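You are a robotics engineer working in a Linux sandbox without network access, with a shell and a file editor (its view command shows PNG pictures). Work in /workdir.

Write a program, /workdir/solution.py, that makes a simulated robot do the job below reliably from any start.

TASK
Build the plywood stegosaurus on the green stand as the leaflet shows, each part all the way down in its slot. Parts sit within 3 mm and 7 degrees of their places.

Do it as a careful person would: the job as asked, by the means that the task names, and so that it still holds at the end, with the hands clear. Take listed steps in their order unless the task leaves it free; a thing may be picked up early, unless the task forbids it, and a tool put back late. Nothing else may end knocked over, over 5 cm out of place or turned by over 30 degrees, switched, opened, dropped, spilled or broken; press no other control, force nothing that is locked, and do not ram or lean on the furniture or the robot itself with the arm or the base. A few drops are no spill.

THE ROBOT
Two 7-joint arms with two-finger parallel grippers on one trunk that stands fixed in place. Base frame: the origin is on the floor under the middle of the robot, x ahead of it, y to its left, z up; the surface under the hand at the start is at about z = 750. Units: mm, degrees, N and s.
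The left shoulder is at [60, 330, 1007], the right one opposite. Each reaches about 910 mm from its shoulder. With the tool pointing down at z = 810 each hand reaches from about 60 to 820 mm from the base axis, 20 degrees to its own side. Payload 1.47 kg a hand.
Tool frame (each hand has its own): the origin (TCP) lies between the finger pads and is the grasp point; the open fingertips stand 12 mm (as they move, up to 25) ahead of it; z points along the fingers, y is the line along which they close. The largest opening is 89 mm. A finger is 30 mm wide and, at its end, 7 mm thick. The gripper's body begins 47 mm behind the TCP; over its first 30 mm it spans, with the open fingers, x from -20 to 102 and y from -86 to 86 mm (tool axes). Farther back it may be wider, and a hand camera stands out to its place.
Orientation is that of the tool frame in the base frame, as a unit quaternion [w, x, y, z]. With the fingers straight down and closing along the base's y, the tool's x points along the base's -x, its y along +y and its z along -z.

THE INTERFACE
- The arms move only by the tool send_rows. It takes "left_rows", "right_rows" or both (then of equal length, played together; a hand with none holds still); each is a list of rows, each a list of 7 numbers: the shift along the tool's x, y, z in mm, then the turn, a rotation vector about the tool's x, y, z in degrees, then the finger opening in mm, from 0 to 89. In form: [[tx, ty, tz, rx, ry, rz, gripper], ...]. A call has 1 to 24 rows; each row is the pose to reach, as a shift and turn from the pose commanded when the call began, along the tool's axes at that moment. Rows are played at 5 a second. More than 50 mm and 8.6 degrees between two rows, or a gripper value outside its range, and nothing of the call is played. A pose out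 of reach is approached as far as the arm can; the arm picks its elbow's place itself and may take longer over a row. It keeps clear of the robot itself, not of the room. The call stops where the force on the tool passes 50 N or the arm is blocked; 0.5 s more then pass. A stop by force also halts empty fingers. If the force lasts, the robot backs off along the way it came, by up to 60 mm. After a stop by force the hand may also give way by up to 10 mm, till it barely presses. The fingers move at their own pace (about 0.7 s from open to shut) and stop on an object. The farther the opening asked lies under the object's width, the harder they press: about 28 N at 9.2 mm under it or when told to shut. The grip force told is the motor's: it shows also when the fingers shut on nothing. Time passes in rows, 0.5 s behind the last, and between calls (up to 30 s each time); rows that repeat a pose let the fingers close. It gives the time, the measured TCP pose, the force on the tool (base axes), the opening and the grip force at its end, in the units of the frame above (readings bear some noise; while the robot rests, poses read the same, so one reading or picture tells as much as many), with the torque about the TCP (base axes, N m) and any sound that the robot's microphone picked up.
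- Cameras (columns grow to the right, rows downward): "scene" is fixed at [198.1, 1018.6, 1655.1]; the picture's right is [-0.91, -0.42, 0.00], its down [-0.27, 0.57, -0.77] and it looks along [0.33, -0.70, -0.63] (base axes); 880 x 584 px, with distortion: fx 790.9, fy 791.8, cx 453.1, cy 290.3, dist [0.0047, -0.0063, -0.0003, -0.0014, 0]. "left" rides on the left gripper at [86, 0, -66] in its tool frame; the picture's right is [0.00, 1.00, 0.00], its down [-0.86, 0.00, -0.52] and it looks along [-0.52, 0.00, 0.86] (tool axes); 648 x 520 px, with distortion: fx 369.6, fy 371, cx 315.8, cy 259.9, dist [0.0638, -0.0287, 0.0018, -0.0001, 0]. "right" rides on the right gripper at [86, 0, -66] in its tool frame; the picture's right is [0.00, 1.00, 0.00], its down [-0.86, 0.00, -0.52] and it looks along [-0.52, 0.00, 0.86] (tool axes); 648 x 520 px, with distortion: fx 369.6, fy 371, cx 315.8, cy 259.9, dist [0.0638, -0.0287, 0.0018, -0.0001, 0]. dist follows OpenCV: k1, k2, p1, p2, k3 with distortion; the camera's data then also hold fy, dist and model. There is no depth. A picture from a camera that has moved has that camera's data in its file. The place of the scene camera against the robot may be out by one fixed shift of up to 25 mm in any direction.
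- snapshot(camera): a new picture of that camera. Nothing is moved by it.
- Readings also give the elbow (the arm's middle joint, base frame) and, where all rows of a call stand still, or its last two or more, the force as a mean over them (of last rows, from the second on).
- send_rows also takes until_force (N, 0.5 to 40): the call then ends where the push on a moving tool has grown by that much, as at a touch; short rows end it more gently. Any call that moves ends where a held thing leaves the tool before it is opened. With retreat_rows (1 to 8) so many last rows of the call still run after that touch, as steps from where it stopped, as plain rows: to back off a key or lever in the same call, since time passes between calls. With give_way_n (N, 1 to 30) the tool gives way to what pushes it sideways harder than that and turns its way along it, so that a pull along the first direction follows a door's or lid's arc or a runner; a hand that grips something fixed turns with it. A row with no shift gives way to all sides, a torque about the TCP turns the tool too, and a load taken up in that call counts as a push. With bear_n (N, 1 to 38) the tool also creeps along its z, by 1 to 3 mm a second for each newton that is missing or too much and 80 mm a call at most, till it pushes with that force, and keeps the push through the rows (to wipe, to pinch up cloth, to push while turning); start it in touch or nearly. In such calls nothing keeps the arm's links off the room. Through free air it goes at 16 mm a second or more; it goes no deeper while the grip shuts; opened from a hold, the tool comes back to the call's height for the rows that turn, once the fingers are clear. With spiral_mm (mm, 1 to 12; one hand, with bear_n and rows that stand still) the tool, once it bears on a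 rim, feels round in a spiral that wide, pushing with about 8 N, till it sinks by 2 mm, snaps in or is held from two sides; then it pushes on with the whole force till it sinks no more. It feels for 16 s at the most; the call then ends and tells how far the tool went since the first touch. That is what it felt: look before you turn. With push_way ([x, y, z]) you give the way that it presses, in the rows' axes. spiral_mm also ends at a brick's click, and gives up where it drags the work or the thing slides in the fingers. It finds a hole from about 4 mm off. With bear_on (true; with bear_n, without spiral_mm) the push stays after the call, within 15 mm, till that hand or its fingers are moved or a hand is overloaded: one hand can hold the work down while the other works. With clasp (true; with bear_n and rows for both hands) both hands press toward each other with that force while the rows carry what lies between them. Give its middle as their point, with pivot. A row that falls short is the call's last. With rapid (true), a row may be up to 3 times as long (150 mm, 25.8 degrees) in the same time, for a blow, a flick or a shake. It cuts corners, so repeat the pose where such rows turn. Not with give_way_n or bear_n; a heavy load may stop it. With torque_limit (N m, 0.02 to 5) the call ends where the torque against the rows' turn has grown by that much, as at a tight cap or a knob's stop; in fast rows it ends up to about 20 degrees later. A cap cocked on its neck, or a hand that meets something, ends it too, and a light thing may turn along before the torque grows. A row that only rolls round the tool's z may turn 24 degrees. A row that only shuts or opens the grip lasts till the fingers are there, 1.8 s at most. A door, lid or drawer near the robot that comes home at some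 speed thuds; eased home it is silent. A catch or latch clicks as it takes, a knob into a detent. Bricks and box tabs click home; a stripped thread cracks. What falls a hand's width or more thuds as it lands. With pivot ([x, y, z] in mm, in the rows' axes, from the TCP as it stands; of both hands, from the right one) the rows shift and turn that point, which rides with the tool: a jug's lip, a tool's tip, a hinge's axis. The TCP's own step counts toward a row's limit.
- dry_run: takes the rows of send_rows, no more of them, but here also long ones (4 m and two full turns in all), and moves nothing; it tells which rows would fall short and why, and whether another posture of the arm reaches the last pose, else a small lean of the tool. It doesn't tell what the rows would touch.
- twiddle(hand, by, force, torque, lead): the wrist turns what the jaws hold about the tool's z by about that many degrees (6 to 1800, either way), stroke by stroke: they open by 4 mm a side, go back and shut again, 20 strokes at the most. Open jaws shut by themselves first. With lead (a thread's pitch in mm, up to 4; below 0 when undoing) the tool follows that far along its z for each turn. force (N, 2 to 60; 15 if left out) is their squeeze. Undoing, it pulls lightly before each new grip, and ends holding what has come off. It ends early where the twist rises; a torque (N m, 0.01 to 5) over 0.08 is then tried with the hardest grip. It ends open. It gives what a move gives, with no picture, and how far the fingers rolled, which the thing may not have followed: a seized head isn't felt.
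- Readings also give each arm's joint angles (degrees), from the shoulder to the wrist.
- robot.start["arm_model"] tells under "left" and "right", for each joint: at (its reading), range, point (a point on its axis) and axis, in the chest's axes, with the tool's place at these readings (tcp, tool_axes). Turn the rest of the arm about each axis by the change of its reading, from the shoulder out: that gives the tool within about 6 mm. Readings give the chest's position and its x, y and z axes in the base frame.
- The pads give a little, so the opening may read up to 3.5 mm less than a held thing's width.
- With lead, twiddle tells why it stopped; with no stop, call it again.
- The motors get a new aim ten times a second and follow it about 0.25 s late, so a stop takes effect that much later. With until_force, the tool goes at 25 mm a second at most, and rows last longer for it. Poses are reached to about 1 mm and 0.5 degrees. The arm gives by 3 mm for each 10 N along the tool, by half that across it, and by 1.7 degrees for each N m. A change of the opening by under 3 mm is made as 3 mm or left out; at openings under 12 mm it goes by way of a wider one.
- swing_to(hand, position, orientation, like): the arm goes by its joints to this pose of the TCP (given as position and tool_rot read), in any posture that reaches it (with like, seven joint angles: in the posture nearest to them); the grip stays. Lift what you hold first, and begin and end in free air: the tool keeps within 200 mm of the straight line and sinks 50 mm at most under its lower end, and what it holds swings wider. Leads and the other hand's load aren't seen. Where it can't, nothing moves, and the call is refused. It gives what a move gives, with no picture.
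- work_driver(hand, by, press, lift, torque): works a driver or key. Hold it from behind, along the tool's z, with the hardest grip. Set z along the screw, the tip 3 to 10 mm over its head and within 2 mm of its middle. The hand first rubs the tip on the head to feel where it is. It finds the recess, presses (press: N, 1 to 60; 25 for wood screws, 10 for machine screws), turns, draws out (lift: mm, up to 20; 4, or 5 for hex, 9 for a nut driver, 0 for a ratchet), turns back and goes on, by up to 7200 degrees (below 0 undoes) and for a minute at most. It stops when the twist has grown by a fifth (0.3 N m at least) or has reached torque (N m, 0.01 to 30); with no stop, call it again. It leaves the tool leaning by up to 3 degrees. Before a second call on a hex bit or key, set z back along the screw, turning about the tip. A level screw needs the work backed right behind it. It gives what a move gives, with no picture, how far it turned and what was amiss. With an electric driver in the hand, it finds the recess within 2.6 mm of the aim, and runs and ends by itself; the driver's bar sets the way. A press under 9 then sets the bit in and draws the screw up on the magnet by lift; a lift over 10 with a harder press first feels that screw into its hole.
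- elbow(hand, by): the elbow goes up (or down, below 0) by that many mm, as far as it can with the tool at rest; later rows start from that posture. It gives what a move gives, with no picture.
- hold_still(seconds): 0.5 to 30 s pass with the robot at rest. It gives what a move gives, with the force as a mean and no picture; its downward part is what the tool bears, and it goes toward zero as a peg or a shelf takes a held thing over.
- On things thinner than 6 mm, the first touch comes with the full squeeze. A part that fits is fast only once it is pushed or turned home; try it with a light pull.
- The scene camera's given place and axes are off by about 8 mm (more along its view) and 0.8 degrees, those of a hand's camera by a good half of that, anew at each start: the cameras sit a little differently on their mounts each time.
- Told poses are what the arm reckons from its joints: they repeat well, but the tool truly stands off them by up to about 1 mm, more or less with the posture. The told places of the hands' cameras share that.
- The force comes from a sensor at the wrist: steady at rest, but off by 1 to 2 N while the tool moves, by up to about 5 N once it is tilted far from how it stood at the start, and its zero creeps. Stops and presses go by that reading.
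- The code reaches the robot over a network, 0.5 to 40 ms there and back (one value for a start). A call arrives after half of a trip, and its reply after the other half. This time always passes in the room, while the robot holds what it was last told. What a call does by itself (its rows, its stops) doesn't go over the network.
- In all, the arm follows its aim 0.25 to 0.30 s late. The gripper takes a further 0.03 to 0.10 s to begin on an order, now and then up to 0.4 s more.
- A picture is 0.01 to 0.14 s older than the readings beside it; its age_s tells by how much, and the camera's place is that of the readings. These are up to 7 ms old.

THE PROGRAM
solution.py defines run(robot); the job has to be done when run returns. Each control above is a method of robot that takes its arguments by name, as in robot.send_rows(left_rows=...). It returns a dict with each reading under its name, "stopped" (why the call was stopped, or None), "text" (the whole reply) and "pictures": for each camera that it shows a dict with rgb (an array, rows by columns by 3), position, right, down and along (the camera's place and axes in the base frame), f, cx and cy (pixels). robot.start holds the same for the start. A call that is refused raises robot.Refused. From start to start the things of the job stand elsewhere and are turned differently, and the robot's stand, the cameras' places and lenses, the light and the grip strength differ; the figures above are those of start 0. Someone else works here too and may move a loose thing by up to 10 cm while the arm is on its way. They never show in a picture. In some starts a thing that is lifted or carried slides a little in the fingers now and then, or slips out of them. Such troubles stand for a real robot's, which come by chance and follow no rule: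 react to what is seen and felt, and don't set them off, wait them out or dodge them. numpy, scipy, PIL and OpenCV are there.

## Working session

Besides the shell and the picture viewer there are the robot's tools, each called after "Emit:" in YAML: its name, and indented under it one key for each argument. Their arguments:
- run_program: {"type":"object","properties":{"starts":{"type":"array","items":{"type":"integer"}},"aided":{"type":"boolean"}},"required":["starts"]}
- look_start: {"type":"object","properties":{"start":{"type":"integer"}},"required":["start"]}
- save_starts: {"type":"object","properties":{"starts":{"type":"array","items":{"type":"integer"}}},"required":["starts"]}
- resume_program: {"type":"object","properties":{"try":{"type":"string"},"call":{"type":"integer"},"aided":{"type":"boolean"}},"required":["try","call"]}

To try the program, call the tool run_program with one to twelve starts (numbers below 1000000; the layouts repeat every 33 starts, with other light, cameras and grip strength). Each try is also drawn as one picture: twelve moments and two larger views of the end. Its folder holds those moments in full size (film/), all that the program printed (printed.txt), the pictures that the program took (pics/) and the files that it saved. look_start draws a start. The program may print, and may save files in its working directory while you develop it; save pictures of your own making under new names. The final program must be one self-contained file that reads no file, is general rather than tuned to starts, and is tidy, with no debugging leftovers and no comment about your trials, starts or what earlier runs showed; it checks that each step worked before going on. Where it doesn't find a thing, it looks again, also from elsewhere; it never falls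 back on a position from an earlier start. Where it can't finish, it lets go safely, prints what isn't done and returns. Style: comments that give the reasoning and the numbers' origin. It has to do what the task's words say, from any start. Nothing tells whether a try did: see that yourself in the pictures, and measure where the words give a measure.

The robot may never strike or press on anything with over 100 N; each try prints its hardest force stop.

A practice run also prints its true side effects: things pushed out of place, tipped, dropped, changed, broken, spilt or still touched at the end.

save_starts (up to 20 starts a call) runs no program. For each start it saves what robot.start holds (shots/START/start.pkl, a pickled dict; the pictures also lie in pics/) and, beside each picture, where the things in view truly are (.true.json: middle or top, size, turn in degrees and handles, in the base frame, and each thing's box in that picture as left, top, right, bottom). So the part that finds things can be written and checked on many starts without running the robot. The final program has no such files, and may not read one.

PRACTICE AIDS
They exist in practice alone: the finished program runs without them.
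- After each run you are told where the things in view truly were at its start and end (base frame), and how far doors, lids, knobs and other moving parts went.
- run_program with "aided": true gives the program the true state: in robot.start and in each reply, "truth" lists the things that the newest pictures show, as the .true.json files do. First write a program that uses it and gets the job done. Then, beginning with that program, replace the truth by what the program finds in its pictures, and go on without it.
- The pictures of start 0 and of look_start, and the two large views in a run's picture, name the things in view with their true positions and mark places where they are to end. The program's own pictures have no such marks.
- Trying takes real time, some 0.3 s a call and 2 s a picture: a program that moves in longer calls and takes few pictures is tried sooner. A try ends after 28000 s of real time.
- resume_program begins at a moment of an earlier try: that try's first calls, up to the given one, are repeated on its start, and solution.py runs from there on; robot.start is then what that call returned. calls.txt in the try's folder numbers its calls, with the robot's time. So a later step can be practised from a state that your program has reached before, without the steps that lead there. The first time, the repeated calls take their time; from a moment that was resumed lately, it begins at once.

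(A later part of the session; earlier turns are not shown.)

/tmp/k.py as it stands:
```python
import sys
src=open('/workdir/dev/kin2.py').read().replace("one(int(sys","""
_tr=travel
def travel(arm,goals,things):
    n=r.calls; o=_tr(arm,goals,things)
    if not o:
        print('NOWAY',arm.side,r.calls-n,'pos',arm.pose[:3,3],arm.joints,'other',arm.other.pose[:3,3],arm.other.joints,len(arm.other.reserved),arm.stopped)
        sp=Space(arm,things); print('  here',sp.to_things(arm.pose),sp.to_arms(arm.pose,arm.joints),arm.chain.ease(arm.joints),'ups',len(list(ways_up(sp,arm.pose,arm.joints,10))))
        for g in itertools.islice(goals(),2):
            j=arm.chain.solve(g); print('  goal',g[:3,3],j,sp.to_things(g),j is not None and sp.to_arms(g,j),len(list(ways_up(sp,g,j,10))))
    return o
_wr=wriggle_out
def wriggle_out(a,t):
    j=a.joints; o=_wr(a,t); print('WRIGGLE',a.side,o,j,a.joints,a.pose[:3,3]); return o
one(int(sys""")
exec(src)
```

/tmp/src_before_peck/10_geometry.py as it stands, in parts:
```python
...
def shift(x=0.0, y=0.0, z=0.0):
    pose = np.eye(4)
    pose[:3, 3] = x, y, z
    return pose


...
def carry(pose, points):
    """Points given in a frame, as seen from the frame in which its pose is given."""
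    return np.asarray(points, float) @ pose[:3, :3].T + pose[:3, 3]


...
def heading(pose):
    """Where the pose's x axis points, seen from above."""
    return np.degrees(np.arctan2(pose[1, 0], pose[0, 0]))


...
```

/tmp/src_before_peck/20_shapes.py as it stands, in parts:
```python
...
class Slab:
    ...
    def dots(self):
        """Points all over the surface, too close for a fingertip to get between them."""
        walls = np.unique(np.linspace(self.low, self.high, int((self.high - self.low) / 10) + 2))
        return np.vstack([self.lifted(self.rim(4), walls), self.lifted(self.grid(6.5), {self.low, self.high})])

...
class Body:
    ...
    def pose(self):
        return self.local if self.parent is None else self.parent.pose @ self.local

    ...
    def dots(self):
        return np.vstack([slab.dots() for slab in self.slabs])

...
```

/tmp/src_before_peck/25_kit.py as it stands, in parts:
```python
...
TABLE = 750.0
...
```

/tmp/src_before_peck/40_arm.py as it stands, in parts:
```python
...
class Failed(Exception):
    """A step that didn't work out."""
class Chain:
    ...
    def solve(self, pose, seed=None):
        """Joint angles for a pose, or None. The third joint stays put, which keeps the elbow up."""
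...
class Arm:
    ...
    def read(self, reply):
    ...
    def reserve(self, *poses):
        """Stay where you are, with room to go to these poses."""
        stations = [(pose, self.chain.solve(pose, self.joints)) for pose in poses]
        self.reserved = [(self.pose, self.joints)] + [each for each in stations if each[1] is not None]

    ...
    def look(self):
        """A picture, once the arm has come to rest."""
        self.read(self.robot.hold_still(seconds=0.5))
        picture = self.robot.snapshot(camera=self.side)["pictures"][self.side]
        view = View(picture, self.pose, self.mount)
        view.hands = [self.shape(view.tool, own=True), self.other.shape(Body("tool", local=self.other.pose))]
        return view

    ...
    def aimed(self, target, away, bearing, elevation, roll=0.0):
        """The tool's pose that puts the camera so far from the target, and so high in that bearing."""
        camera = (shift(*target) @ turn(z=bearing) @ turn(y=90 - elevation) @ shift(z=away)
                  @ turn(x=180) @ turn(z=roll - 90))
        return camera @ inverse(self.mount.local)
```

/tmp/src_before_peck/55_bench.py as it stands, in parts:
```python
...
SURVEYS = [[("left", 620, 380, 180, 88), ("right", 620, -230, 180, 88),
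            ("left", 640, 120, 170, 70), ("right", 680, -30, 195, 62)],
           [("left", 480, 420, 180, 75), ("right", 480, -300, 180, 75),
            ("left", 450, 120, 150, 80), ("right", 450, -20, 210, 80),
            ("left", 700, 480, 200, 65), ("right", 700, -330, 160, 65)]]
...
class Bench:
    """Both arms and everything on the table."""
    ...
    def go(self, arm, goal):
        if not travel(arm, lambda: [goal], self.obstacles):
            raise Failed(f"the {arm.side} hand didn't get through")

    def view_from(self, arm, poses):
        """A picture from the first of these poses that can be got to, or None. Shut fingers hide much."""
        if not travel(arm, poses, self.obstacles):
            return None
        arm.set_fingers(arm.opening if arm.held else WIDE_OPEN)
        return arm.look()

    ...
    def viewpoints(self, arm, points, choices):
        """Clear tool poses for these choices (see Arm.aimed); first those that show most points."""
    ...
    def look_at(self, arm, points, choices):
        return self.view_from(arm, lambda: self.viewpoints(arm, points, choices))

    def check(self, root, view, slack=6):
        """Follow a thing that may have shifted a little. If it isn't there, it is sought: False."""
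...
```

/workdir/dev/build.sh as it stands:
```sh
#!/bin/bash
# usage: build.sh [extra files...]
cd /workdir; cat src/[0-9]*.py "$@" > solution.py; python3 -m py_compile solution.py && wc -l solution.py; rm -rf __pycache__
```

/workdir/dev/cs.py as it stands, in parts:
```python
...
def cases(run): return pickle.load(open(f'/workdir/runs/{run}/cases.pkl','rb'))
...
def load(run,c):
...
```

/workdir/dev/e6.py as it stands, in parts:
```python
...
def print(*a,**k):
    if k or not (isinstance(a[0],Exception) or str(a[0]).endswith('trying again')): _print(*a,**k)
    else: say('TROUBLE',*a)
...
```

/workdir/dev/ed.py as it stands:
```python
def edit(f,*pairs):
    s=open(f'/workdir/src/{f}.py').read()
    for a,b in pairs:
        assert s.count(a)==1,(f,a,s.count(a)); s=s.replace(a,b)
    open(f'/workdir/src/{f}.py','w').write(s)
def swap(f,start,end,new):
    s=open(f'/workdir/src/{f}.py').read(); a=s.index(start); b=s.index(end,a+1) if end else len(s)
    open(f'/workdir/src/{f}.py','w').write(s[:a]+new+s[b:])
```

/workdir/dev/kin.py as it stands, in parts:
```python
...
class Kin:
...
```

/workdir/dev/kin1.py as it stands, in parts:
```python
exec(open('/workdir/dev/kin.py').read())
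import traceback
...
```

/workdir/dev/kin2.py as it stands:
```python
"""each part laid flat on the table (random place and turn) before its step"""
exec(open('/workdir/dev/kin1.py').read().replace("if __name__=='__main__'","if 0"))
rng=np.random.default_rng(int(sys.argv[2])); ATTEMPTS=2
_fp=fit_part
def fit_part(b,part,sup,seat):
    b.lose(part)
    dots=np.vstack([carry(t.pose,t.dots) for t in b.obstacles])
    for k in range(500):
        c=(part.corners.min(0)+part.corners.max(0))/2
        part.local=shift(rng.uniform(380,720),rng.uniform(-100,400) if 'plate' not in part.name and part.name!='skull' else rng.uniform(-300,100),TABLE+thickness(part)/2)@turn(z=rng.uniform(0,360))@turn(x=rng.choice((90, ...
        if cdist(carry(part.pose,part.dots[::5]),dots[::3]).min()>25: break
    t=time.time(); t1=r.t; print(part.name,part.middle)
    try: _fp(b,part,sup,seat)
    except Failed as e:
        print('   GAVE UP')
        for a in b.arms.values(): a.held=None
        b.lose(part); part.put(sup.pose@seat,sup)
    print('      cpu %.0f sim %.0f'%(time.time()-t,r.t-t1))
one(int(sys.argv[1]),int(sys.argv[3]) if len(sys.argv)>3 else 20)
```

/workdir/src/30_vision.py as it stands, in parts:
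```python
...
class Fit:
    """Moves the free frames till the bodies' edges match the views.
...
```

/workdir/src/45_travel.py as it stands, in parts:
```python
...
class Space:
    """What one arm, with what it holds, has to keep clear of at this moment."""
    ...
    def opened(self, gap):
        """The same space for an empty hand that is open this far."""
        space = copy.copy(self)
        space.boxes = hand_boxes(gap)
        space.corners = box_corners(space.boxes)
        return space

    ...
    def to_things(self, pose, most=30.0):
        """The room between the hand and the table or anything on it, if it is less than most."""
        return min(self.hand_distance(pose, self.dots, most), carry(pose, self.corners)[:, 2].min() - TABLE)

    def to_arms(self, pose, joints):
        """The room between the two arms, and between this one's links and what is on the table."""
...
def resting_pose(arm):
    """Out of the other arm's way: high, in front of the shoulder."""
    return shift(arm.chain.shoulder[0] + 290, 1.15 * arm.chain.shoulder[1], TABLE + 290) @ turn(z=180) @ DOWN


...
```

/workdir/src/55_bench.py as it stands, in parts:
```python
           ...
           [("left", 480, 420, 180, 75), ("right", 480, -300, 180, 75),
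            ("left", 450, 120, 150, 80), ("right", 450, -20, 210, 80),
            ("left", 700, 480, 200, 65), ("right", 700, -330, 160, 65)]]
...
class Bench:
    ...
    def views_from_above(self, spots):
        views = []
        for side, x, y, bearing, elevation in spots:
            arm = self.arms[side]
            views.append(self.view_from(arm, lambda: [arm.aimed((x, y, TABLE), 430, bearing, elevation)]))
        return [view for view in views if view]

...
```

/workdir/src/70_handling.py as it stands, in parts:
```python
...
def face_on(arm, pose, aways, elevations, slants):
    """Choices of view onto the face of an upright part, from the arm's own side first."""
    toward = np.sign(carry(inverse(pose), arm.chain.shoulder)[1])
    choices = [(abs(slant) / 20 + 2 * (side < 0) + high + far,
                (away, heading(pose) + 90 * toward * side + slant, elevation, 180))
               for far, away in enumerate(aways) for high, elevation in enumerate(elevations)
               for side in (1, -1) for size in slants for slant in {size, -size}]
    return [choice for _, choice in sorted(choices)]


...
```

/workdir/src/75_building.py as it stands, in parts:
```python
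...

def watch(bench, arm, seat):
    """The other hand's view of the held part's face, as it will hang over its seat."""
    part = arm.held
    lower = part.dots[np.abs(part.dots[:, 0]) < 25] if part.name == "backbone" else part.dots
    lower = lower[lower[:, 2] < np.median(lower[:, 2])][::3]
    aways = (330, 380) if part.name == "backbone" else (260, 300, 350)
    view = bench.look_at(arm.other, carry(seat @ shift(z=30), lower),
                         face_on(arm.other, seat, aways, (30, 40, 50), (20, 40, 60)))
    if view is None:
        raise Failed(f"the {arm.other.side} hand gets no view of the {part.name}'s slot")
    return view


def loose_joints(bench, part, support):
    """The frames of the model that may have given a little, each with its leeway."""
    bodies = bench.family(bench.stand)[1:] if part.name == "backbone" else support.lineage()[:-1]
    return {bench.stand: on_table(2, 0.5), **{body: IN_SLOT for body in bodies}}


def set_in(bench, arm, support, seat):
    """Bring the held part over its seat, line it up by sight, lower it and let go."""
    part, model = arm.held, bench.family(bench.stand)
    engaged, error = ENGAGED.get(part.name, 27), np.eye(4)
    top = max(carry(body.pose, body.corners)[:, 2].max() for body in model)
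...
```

```bash
cd /workdir && export OMP_NUM_THREADS=1 && cat > /tmp/e.py <<'E'
exec(open('/workdir/dev/ed.py').read())
edit('45_travel',('''    """Out of the other arm's way: high, in front of the shoulder."""
    return shift(arm.chain.shoulder[0] + 290, 1.15 * arm.chain.shoulder[1], TABLE + 290)''','''    """Out of the other arm's way, even at the model's near end: high up, and out to the side."""
    return shift(arm.chain.shoulder[0] + 270, 1.5 * arm.chain.shoulder[1], TABLE + 290)'''))
E
python3 /tmp/e.py; sed -i 's|^    return o\n_wr|XX|' /tmp/k.py; python3 - <<'E'
s=open('/tmp/k.py').read()
s=s.replace("_wr=wriggle_out","""_wa=watch
def watch(bench,arm,seat):
    try: return _wa(bench,arm,seat)
    except Failed:
        o=arm.other; sp=Space(o,bench.obstacles).opened(89); print(' tool z',arm.pose[:3,2],'x',arm.pose[:3,0])
        R=[]
        for aw,be,el,ro in itertools.product((220,260,300,350,400),range(-180,180,10),(20,30,40,50,60),(180,0)):
            p=o.aimed(seat[:3,3]+(0,0,40),aw,be,el,ro); j=o.chain.solve(p)
            if j is not None and sp.to_things(p)>26 and sp.to_arms(p,j)>37 and abs(np.cos(np.radians(be)))>.3: R.append((aw,be,el,ro))
        print(len(R),sorted(R,key=lambda r:-abs(np.cos(np.radians(r[1])))*np.cos(np.radians(r[2])))[:25]); raise
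_wr=wriggle_out""")
open('/tmp/k.py','w').write(s)
E
(timeout 550 python3 /tmp/k.py 5 1 16 > /tmp/a.txt 2>&1 & timeout 550 python3 /tmp/k.py 9 2 20 > /tmp/b.txt 2>&1; wait); cat /tmp/a.txt /tmp/b.txt | grep -v cpu | sed 's/  */ /g' | cut -c1-530 | grep -v "752.5 \]$"
```

```text
NOWAY left 4 pos [ 329.93 494.81 1039.94] [-31.42 -32.01 0. 134.19 0.01 77.82 -31.41] other [ 329.93 -495.1 1039.94] [-31.41 -32.01 0. 134.19 -0.01 77.82 -31.41] 0 None
 here 30.0 50.0 46.81305205279807 ups 7
 goal [ 492.83 146.07 1045.29] None 30.0 False 0
NOWAY right 0 pos [ 329.93 -495.1 1039.94] [-31.41 -32.01 0. 134.19 -0.01 77.82 -31.41] other [ 329.93 494.81 1039.94] [-31.42 -32.01 0. 134.19 0.01 77.82 -31.41] 0 None
 here 30.0 50.0 46.8068135594134 ups 7
 goal [ 495.48 -79.34 1021.71] None 30.0 False 0
the short rib can't be handed over as it is held; trying again
NOWAY right 0 pos [ 329.93 -495.1 1039.94] [-31.41 -32.01 0. 134.19 -0.01 77.82 -31.41] other [461.11 -42.21 970.39] [ 48.7 27.87 0. 77.99 -13.14 89.36 140.24] 4 None
 here 30.0 50.0 46.8068135594134 ups 7
 tool z [ 0. 0.34 -0.94] x [0.01 0.94 0.34]
128 [(300, -180, 20, 0), (350, -180, 20, 180), (350, -180, 20, 0), (400, -180, 20, 180), (400, -180, 20, 0), (220, 170, 20, 0), (260, 170, 20, 0), (300, -170, 20, 180), (300, 170, 20, 0), (350, -170, 20, 180), (350, 170, 20, 0), (400, -170, 20, 180), (400, -170, 20, 0), (400, 170, 20, 180), (400, 170, 20, 0), (220, 160, 20, 0), (260, 160, 20, 0), (300, -160, 20, 180), (300, 160, 20, 0), (350, -160, 20, 180), (400, -160, 20, 180), (220, -180, 30, 0), (260, -180, 30, 0), (300, -180, 30, 0), (350, -180, 30, 0)]
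the right hand gets no view of the small plate's slot; trying again
NOWAY right 0 pos [ 329.93 -495.1 1039.94] [-31.41 -32.01 0. 134.19 -0.01 77.82 -31.41] other [461.11 -42.21 970.39] [ 48.7 27.87 0. 77.99 -13.14 89.36 140.24] 4 None
 here 30.0 50.0 46.8068135594134 ups 7
 tool z [ 0. 0.34 -0.94] x [0.01 0.94 0.34]
128 [(300, -180, 20, 0), (350, -180, 20, 180), (350, -180, 20, 0), (400, -180, 20, 180), (400, -180, 20, 0), (220, 170, 20, 0), (260, 170, 20, 0), (300, -170, 20, 180), (300, 170, 20, 0), (350, -170, 20, 180), (350, 170, 20, 0), (400, -170, 20, 180), (400, -170, 20, 0), (400, 170, 20, 180), (400, 170, 20, 0), (220, 160, 20, 0), (260, 160, 20, 0), (300, -160, 20, 180), (300, 160, 20, 0), (350, -160, 20, 180), (400, -160, 20, 180), (220, -180, 30, 0), (260, -180, 30, 0), (300, -180, 30, 0), (350, -180, 30, 0)]
the right hand gets no view of the small plate's slot; trying again
 GAVE UP
NOWAY left 4 pos [ 329.93 495.25 1039.94] [-31.44 -32.01 0. 134.21 -0. 77.79 -31.44] other [ 329.93 -494.65 1039.94] [-31.45 -32.02 0. 134.21 0.01 77.8 -31.44] 0 None
 here 30.0 50.0 46.79076378705713 ups 7
 goal [ 492.45 145.89 1044.94] None 30.0 False 0
NOWAY right 0 pos [ 329.93 -494.65 1039.94] [-31.45 -32.02 0. 134.21 0.01 77.8 -31.44] other [ 329.93 495.25 1039.94] [-31.44 -32.01 0. 134.21 -0. 77.79 -31.44] 0 None
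 here 30.0 50.0 46.7872418832801 ups 7
 goal [ 496.71 -78.99 1022.27] None 30.0 False 0
skull [594.03 -78.32 757.95]
NOWAY right 0 pos [ 329.93 -494.65 1039.94] [-31.45 -32.02 0. 134.21 0.01 77.8 -31.44] other [415.05 -78.89 954.54] [ 58.86 49.7 0. 48.53 -21.21 116.04 -33.85] 3 None
 here 30.0 50.0 46.7872418832801 ups 7
 tool z [-0.01 0.64 -0.77] x [ 0.01 -0.77 -0.64]
57 [(350, -180, 20, 0), (400, -180, 20, 180), (400, -180, 20, 0), (260, 170, 20, 0), (300, 170, 20, 0), (350, -170, 20, 180), (350, 170, 20, 0), (400, -170, 20, 180), (400, 170, 20, 0), (260, 160, 20, 0), (300, 160, 20, 0), (350, -160, 20, 180), (350, 160, 20, 0), (400, -160, 20, 180), (400, 160, 20, 0), (220, -180, 30, 0), (260, -180, 30, 0), (300, -180, 30, 0), (350, -180, 30, 0), (400, -180, 30, 0), (220, 170, 30, 0), (260, -170, 30, 0), (260, 170, 30, 0), (300, -170, 30, 0), (300, 170, 30, 0)]
the right hand gets no view of the skull's slot; trying again
NOWAY right 0 pos [ 329.93 -494.65 1039.94] [-31.45 -32.02 0. 134.21 0.01 77.8 -31.44] other [415.05 -78.89 954.54] [ 58.86 49.7 0. 48.53 -21.21 116.04 -33.85] 3 None
 here 30.0 50.0 46.7872418832801 ups 7
 tool z [-0.01 0.64 -0.77] x [ 0.01 -0.77 -0.64]
57 [(350, -180, 20, 0), (400, -180, 20, 180), (400, -180, 20, 0), (260, 170, 20, 0), (300, 170, 20, 0), (350, -170, 20, 180), (350, 170, 20, 0), (400, -170, 20, 180), (400, 170, 20, 0), (260, 160, 20, 0), (300, 160, 20, 0), (350, -160, 20, 180), (350, 160, 20, 0), (400, -160, 20, 180), (400, 160, 20, 0), (220, -180, 30, 0), (260, -180, 30, 0), (300, -180, 30, 0), (350, -180, 30, 0), (400, -180, 30, 0), (220, 170, 30, 0), (260, -170, 30, 0), (260, 170, 30, 0), (300, -170, 30, 0), (300, 170, 30, 0)]
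the right hand gets no view of the skull's slot; trying again
 GAVE UP
```

```bash
cd /workdir && export OMP_NUM_THREADS=1 && cat > /tmp/e.py <<'E'
exec(open('/workdir/dev/ed.py').read())
edit('70_handling',('''    choices = [(abs(slant) / 20 + 2 * (side < 0) + high + far,
                (away, heading(pose) + 90 * toward * side + slant, elevation, 180))
               for far, away in enumerate(aways) for high, elevation in enumerate(elevations)
               for side in (1, -1) for size in slants for slant in {size, -size}]
''','''    choices = [(abs(slant) / 20 + 2 * (side < 0) + high + far + 5 * (roll == 0),
                (away, heading(pose) + 90 * toward * side + slant, elevation, roll))
               for far, away in enumerate(aways) for high, elevation in enumerate(elevations)
               for side in (1, -1) for size in slants for slant in {size, -size} for roll in (180, 0)]
'''))
edit('55_bench',('''            arm = self.arms[side]
            views.append(self.view_from(arm, lambda: [arm.aimed((x, y, TABLE), 430, bearing, elevation)]))
''','''            poses = [self.arms[side].aimed((x, y, TABLE), 430, bearing, elevation, roll) for roll in (0, 180)]
            views.append(self.view_from(self.arms[side], lambda: poses))
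'''))
E
python3 /tmp/e.py; (timeout 550 python3 /tmp/k.py 5 1 16 > /tmp/a.txt 2>&1 & timeout 550 python3 /tmp/k.py 9 2 20 > /tmp/b.txt 2>&1; wait); cat /tmp/a.txt /tmp/b.txt | grep -v cpu | sed 's/  */ /g' | cut -c1-230 | grep -v "752.5 \]$"; tail -qn1 /tmp/a.txt /tmp/b.txt | cut -c1-300; dev/build.sh dev/harness.py dev/dump.py dev/e6.py
```

```text
NOWAY left 4 pos [ 329.93 494.81 1039.94] [-31.42 -32.01 0. 134.19 0.01 77.82 -31.41] other [ 329.93 -495.1 1039.94] [-31.41 -32.01 0. 134.19 -0.01 77.82 -31.41] 0 None
 here 30.0 50.0 46.81305205279807 ups 7
 goal [ 492.83 146.07 1045.29] None 30.0 False 0
 goal [ 565.82 132.96 1072.28] None 30.0 False 0
NOWAY right 0 pos [ 329.93 -495.1 1039.94] [-31.41 -32.01 0. 134.19 -0.01 77.82 -31.41] other [ 329.93 494.81 1039.94] [-31.42 -32.01 0. 134.19 0.01 77.82 -31.41] 0 None
 here 30.0 50.0 46.8068135594134 ups 7
 goal [ 495.48 -79.34 1021.71] None 30.0 False 0
 goal [ 565.61 -60.76 1060.29] None 30.0 False 0
the short rib can't be handed over as it is held; trying again
NOWAY left 4 pos [ 329.93 495.25 1039.94] [-31.44 -32.01 0. 134.21 -0. 77.79 -31.44] other [ 329.93 -494.65 1039.94] [-31.45 -32.02 0. 134.21 0.01 77.8 -31.44] 0 None
 here 30.0 50.0 46.79076378705713 ups 7
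 goal [ 492.45 145.89 1044.94] None 30.0 False 0
 goal [ 566.33 133.11 1072.23] None 30.0 False 0
NOWAY right 0 pos [ 329.93 -494.65 1039.94] [-31.45 -32.02 0. 134.21 0.01 77.8 -31.44] other [ 329.93 495.25 1039.94] [-31.44 -32.01 0. 134.21 -0. 77.79 -31.44] 0 None
 here 30.0 50.0 46.7872418832801 ups 7
 goal [ 496.71 -78.99 1022.27] None 30.0 False 0
 goal [ 564.48 -61.08 1059.54] None 30.0 False 0
skull [594.03 -78.32 757.95]
NOWAY right 0 pos [ 329.93 -494.65 1039.94] [-31.45 -32.02 0. 134.21 0.01 77.8 -31.44] other [415.05 -78.89 954.54] [ 58.86 49.7 0. 48.53 -21.21 116.04 -33.85] 3 None
 here 30.0 50.0 46.7872418832801 ups 7
 goal [265.84 4.88 912.6 ] [ 95.68 24.75 0. 129.39 -67.79 101.72 156.16] 30.0 50.0 0
 goal [233.13 16.29 932.6 ] [100.35 23.63 0. 126.68 -64.29 105.26 153.48] 30.0 50.0 2
 tool z [-0.01 0.64 -0.77] x [ 0.01 -0.77 -0.64]
57 [(350, -180, 20, 0), (400, -180, 20, 180), (400, -180, 20, 0), (260, 170, 20, 0), (300, 170, 20, 0), (350, -170, 20, 180), (350, 170, 20, 0), (400, -170, 20, 180), (400, 170, 20, 0), (260, 160, 20, 0), (300, 160, 20, 0), (350, 
the right hand gets no view of the skull's slot; trying again
NOWAY right 0 pos [ 329.93 -494.65 1039.94] [-31.45 -32.02 0. 134.21 0.01 77.8 -31.44] other [415.05 -78.89 954.54] [ 58.86 49.7 0. 48.53 -21.21 116.04 -33.85] 3 None
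 here 30.0 50.0 46.7872418832801 ups 7
 goal [265.84 4.88 912.6 ] [ 95.68 24.75 0. 129.39 -67.79 101.72 156.16] 30.0 50.0 0
 goal [233.13 16.29 932.6 ] [100.35 23.63 0. 126.68 -64.29 105.26 153.48] 30.0 50.0 2
 tool z [-0.01 0.64 -0.77] x [ 0.01 -0.77 -0.64]
57 [(350, -180, 20, 0), (400, -180, 20, 180), (400, -180, 20, 0), (260, 170, 20, 0), (300, 170, 20, 0), (350, -170, 20, 180), (350, 170, 20, 0), (400, -170, 20, 180), (400, 170, 20, 0), (260, 160, 20, 0), (300, 160, 20, 0), (350, 
the right hand gets no view of the skull's slot; trying again
 GAVE UP
5 ['HO hind leg', 'HO foreleg', 'HO backbone', 'HO long rib', 'HO plain rib', 'HO plain rib', 'HO short rib', 'HO short rib', 'HO wide ring', 'HO wide ring', 'HO narrow ring', 'HO spikes', 'HO spikes', 'HO large plate', 'HO large plate', 'HO small plate'] 950 228 1419s sim, 65s cpu
9 ['HO hind leg', 'HO foreleg', 'HO backbone', 'HO long rib', 'HO plain rib', 'HO plain rib', 'HO short rib', 'HO short rib', 'HO wide ring', 'HO wide ring', 'HO narrow ring', 'HO spikes', 'HO spikes', 'HO large plate', 'HO large plate', 'HO small plate', 'HO small plate', 'HO small plate', 'HO smal
2529 solution.py
```

```bash
cd /workdir && export OMP_NUM_THREADS=1 && cat > /tmp/e.py <<'E'
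exec(open('/workdir/dev/ed.py').read())
swap('75_building','def watch(','def loose_joints','''def watch(bench, arm, seat):
    """The other hand's view of the held part's face, as it will hang over its seat."""
    part, other = arm.held, arm.other
    lower = part.dots[np.abs(part.dots[:, 0]) < 25] if part.name == "backbone" else part.dots
    points = carry(seat @ shift(z=30), lower[lower[:, 2] < np.median(lower[:, 2])][::3])
    aways = (330, 380) if part.name == "backbone" else (260, 300, 350)
    choices = face_on(other, seat, aways, (30, 40, 50), (20, 40, 60))
    view = bench.look_at(other, points, choices)
    if view:
        return view

    # The holding arm bars the way, so it steps back till the other one is in place.
    poses = list(itertools.islice(bench.viewpoints(other, points, choices), 5))
    station, reserved, arm.reserved = arm.pose, arm.reserved, []
    if not bench.view_from(other, lambda: poses):
        raise Failed(f"the {other.side} hand gets no view of the {part.name}'s slot")
    other.reserve()
    bench.go(arm, station)
    arm.reserved = reserved
    return other.look()


''')
edit('55_bench',('''("left", 450, 120, 150, 80), ("right", 450, -20, 210, 80)''','''("left", 430, 150, 110, 72), ("right", 430, -50, 250, 72)'''),
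('''            poses = [self.arms[side].aimed((x, y, TABLE), 430, bearing, elevation, roll) for roll in (0, 180)]
            views.append(self.view_from(self.arms[side], lambda: poses))
''','''            arm = self.arms[side]
            views.append(self.view_from(arm, lambda: [arm.aimed((x, y, TABLE), 430, bearing, elevation)]))
'''))
E
python3 /tmp/e.py; (timeout 550 python3 /tmp/k.py 12 3 20 > /tmp/a.txt 2>&1 & timeout 550 python3 /tmp/k.py 9 2 20 > /tmp/b.txt 2>&1; wait); cat /tmp/a.txt /tmp/b.txt | grep -v cpu | sed 's/  */ /g' | cut -c1-160 | grep -v "752.5 \]$"; dev/build.sh dev/harness.py dev/dump.py dev/e6.py
python3 - <<'E'
import json,glob
o=[]
for n in range(33):
    for f in glob.glob(f'/workdir/shots/{n}/pics/*.true.json'):
        d=json.load(open(f)); d=d if isinstance(d,list) else d.get('things',d)
        s=[t for t in d if t['name']=='skull']
        if s: s=s[0]; o.append(f"{n}:{[round(x) for x in (s.get('middle') or s.get('top'))]}"); break
print(' '.join(o).replace(', ',','))
E
```

```text
NOWAY left 4 pos [ 329.93 495.11 1039.94] [-31.43 -32. 0. 134.18 0.01 77.82 -31.43] other [ 329.93 -494.81 1039.94] [-31.43 -32. 0. 134.19 0. 77.82 -31.43] 0 No
 here 30.0 50.0 46.81983195569205 ups 7
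 goal [ 492.74 146.07 1045.29] None 30.0 False 0
NOWAY right 0 pos [ 329.93 -494.81 1039.94] [-31.43 -32. 0. 134.19 0. 77.82 -31.43] other [ 329.93 495.11 1039.94] [-31.43 -32. 0. 134.18 0.01 77.82 -31.43] 0 N
 here 30.0 50.0 46.808331806694014 ups 7
 goal [ 495.69 -79.34 1021.94] None 30.0 False 0
skull [ 675.02 -102.77 757.95]
NOWAY left 4 pos [ 329.93 495.25 1039.94] [-31.44 -32.01 0. 134.21 -0. 77.79 -31.44] other [ 329.93 -494.65 1039.94] [-31.45 -32.02 0. 134.21 0.01 77.8 -31.44] 
 here 30.0 50.0 46.79076378705713 ups 7
 goal [ 492.45 145.89 1044.94] None 30.0 False 0
NOWAY right 0 pos [ 329.93 -494.65 1039.94] [-31.45 -32.02 0. 134.21 0.01 77.8 -31.44] other [ 329.93 495.25 1039.94] [-31.44 -32.01 0. 134.21 -0. 77.79 -31.44]
 here 30.0 50.0 46.7872418832801 ups 7
 goal [ 496.71 -78.99 1022.27] None 30.0 False 0
skull [594.03 -78.32 757.95]
NOWAY right 0 pos [ 329.93 -494.65 1039.94] [-31.45 -32.02 0. 134.21 0.01 77.8 -31.44] other [415.05 -78.89 954.54] [ 58.86 49.7 0. 48.53 -21.21 116.04 -33.85] 
 here 30.0 50.0 46.7872418832801 ups 7
 goal [265.84 4.88 912.6 ] [ 95.68 24.75 0. 129.39 -67.79 101.72 156.16] 30.0 50.0 0
 goal [233.13 16.29 932.6 ] [100.35 23.63 0. 126.68 -64.29 105.26 153.48] 30.0 50.0 2
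2538 solution.py
```

```bash
cd /workdir && export OMP_NUM_THREADS=1 && cat > /tmp/e.py <<'E'
exec(open('/workdir/dev/ed.py').read())
edit('55_bench',('''            arm = self.arms[side]
            views.append(self.view_from(arm, lambda: [arm.aimed((x, y, TABLE), 430, bearing, elevation)]))
''','''            poses = [self.arms[side].aimed((x, y, TABLE), 430, bearing + off, elevation) for off in (0, 20, -20)]
            views.append(self.view_from(self.arms[side], lambda: poses))
'''))
E
python3 /tmp/e.py; cat > /tmp/t.py <<'E'
exec(open('/workdir/dev/kin.py').read())
r=Kin(3); b=Bench(r)
for sp in SURVEYS:
    for side,x,y,be,el in sp:
        a=b.arms[side]; print(side,x,y,[ (lambda j: None if j is None else round(j[6]))(a.chain.solve(a.aimed((x,y,TABLE),430,be+o,el))) for o in (0,20,-20)])
print(a.chain.limits.T)
import json,glob
o=[]
for n in range(33):
    for f in glob.glob(f'/workdir/shots/{n}/**/*.true.json',recursive=True):
        d=json.load(open(f)); t=open(f).read()
        if 'skull' in t: 
            d=d if isinstance(d,list) else d['things']
            s=[t for t in d if 'skull' in json.dumps(t)][0]; o.append(f"{n}:{[round(x) for x in (s.get('middle') or s.get('top'))]}"); break
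print(' '.join(o).replace(', ',','))
E
python3 /tmp/t.py; python3 - <<'E'
import pickle
C=pickle.load(open('/workdir/runs/020_start4/cases.pkl','rb')); print([len(c['views']) for c in C if c['who']=='survey'])
E
```

```text
left 620 380 [-11, 30, -48]
right 620 -230 [21, -20, 55]
left 640 120 [None, 93, None]
right 680 -30 [None, None, 110]
left 480 420 [-41, 27, -86]
right 480 -300 [14, -52, 72]
left 430 150 [-108, -80, -121]
right 430 -50 [-93, -112, -48]
left 700 480 [None, 102, -94]
right 700 -330 [97, None, 109]
[[-175. -116. -175.   -3. -175.  -95. -175.]
 [ 175.  118.  175.  181.  175.  178.  175.]]

[2]
```

```bash
cd /workdir && dev/build.sh dev/harness.py dev/dump.py dev/e6.py
```

```text
2538 solution.py
```

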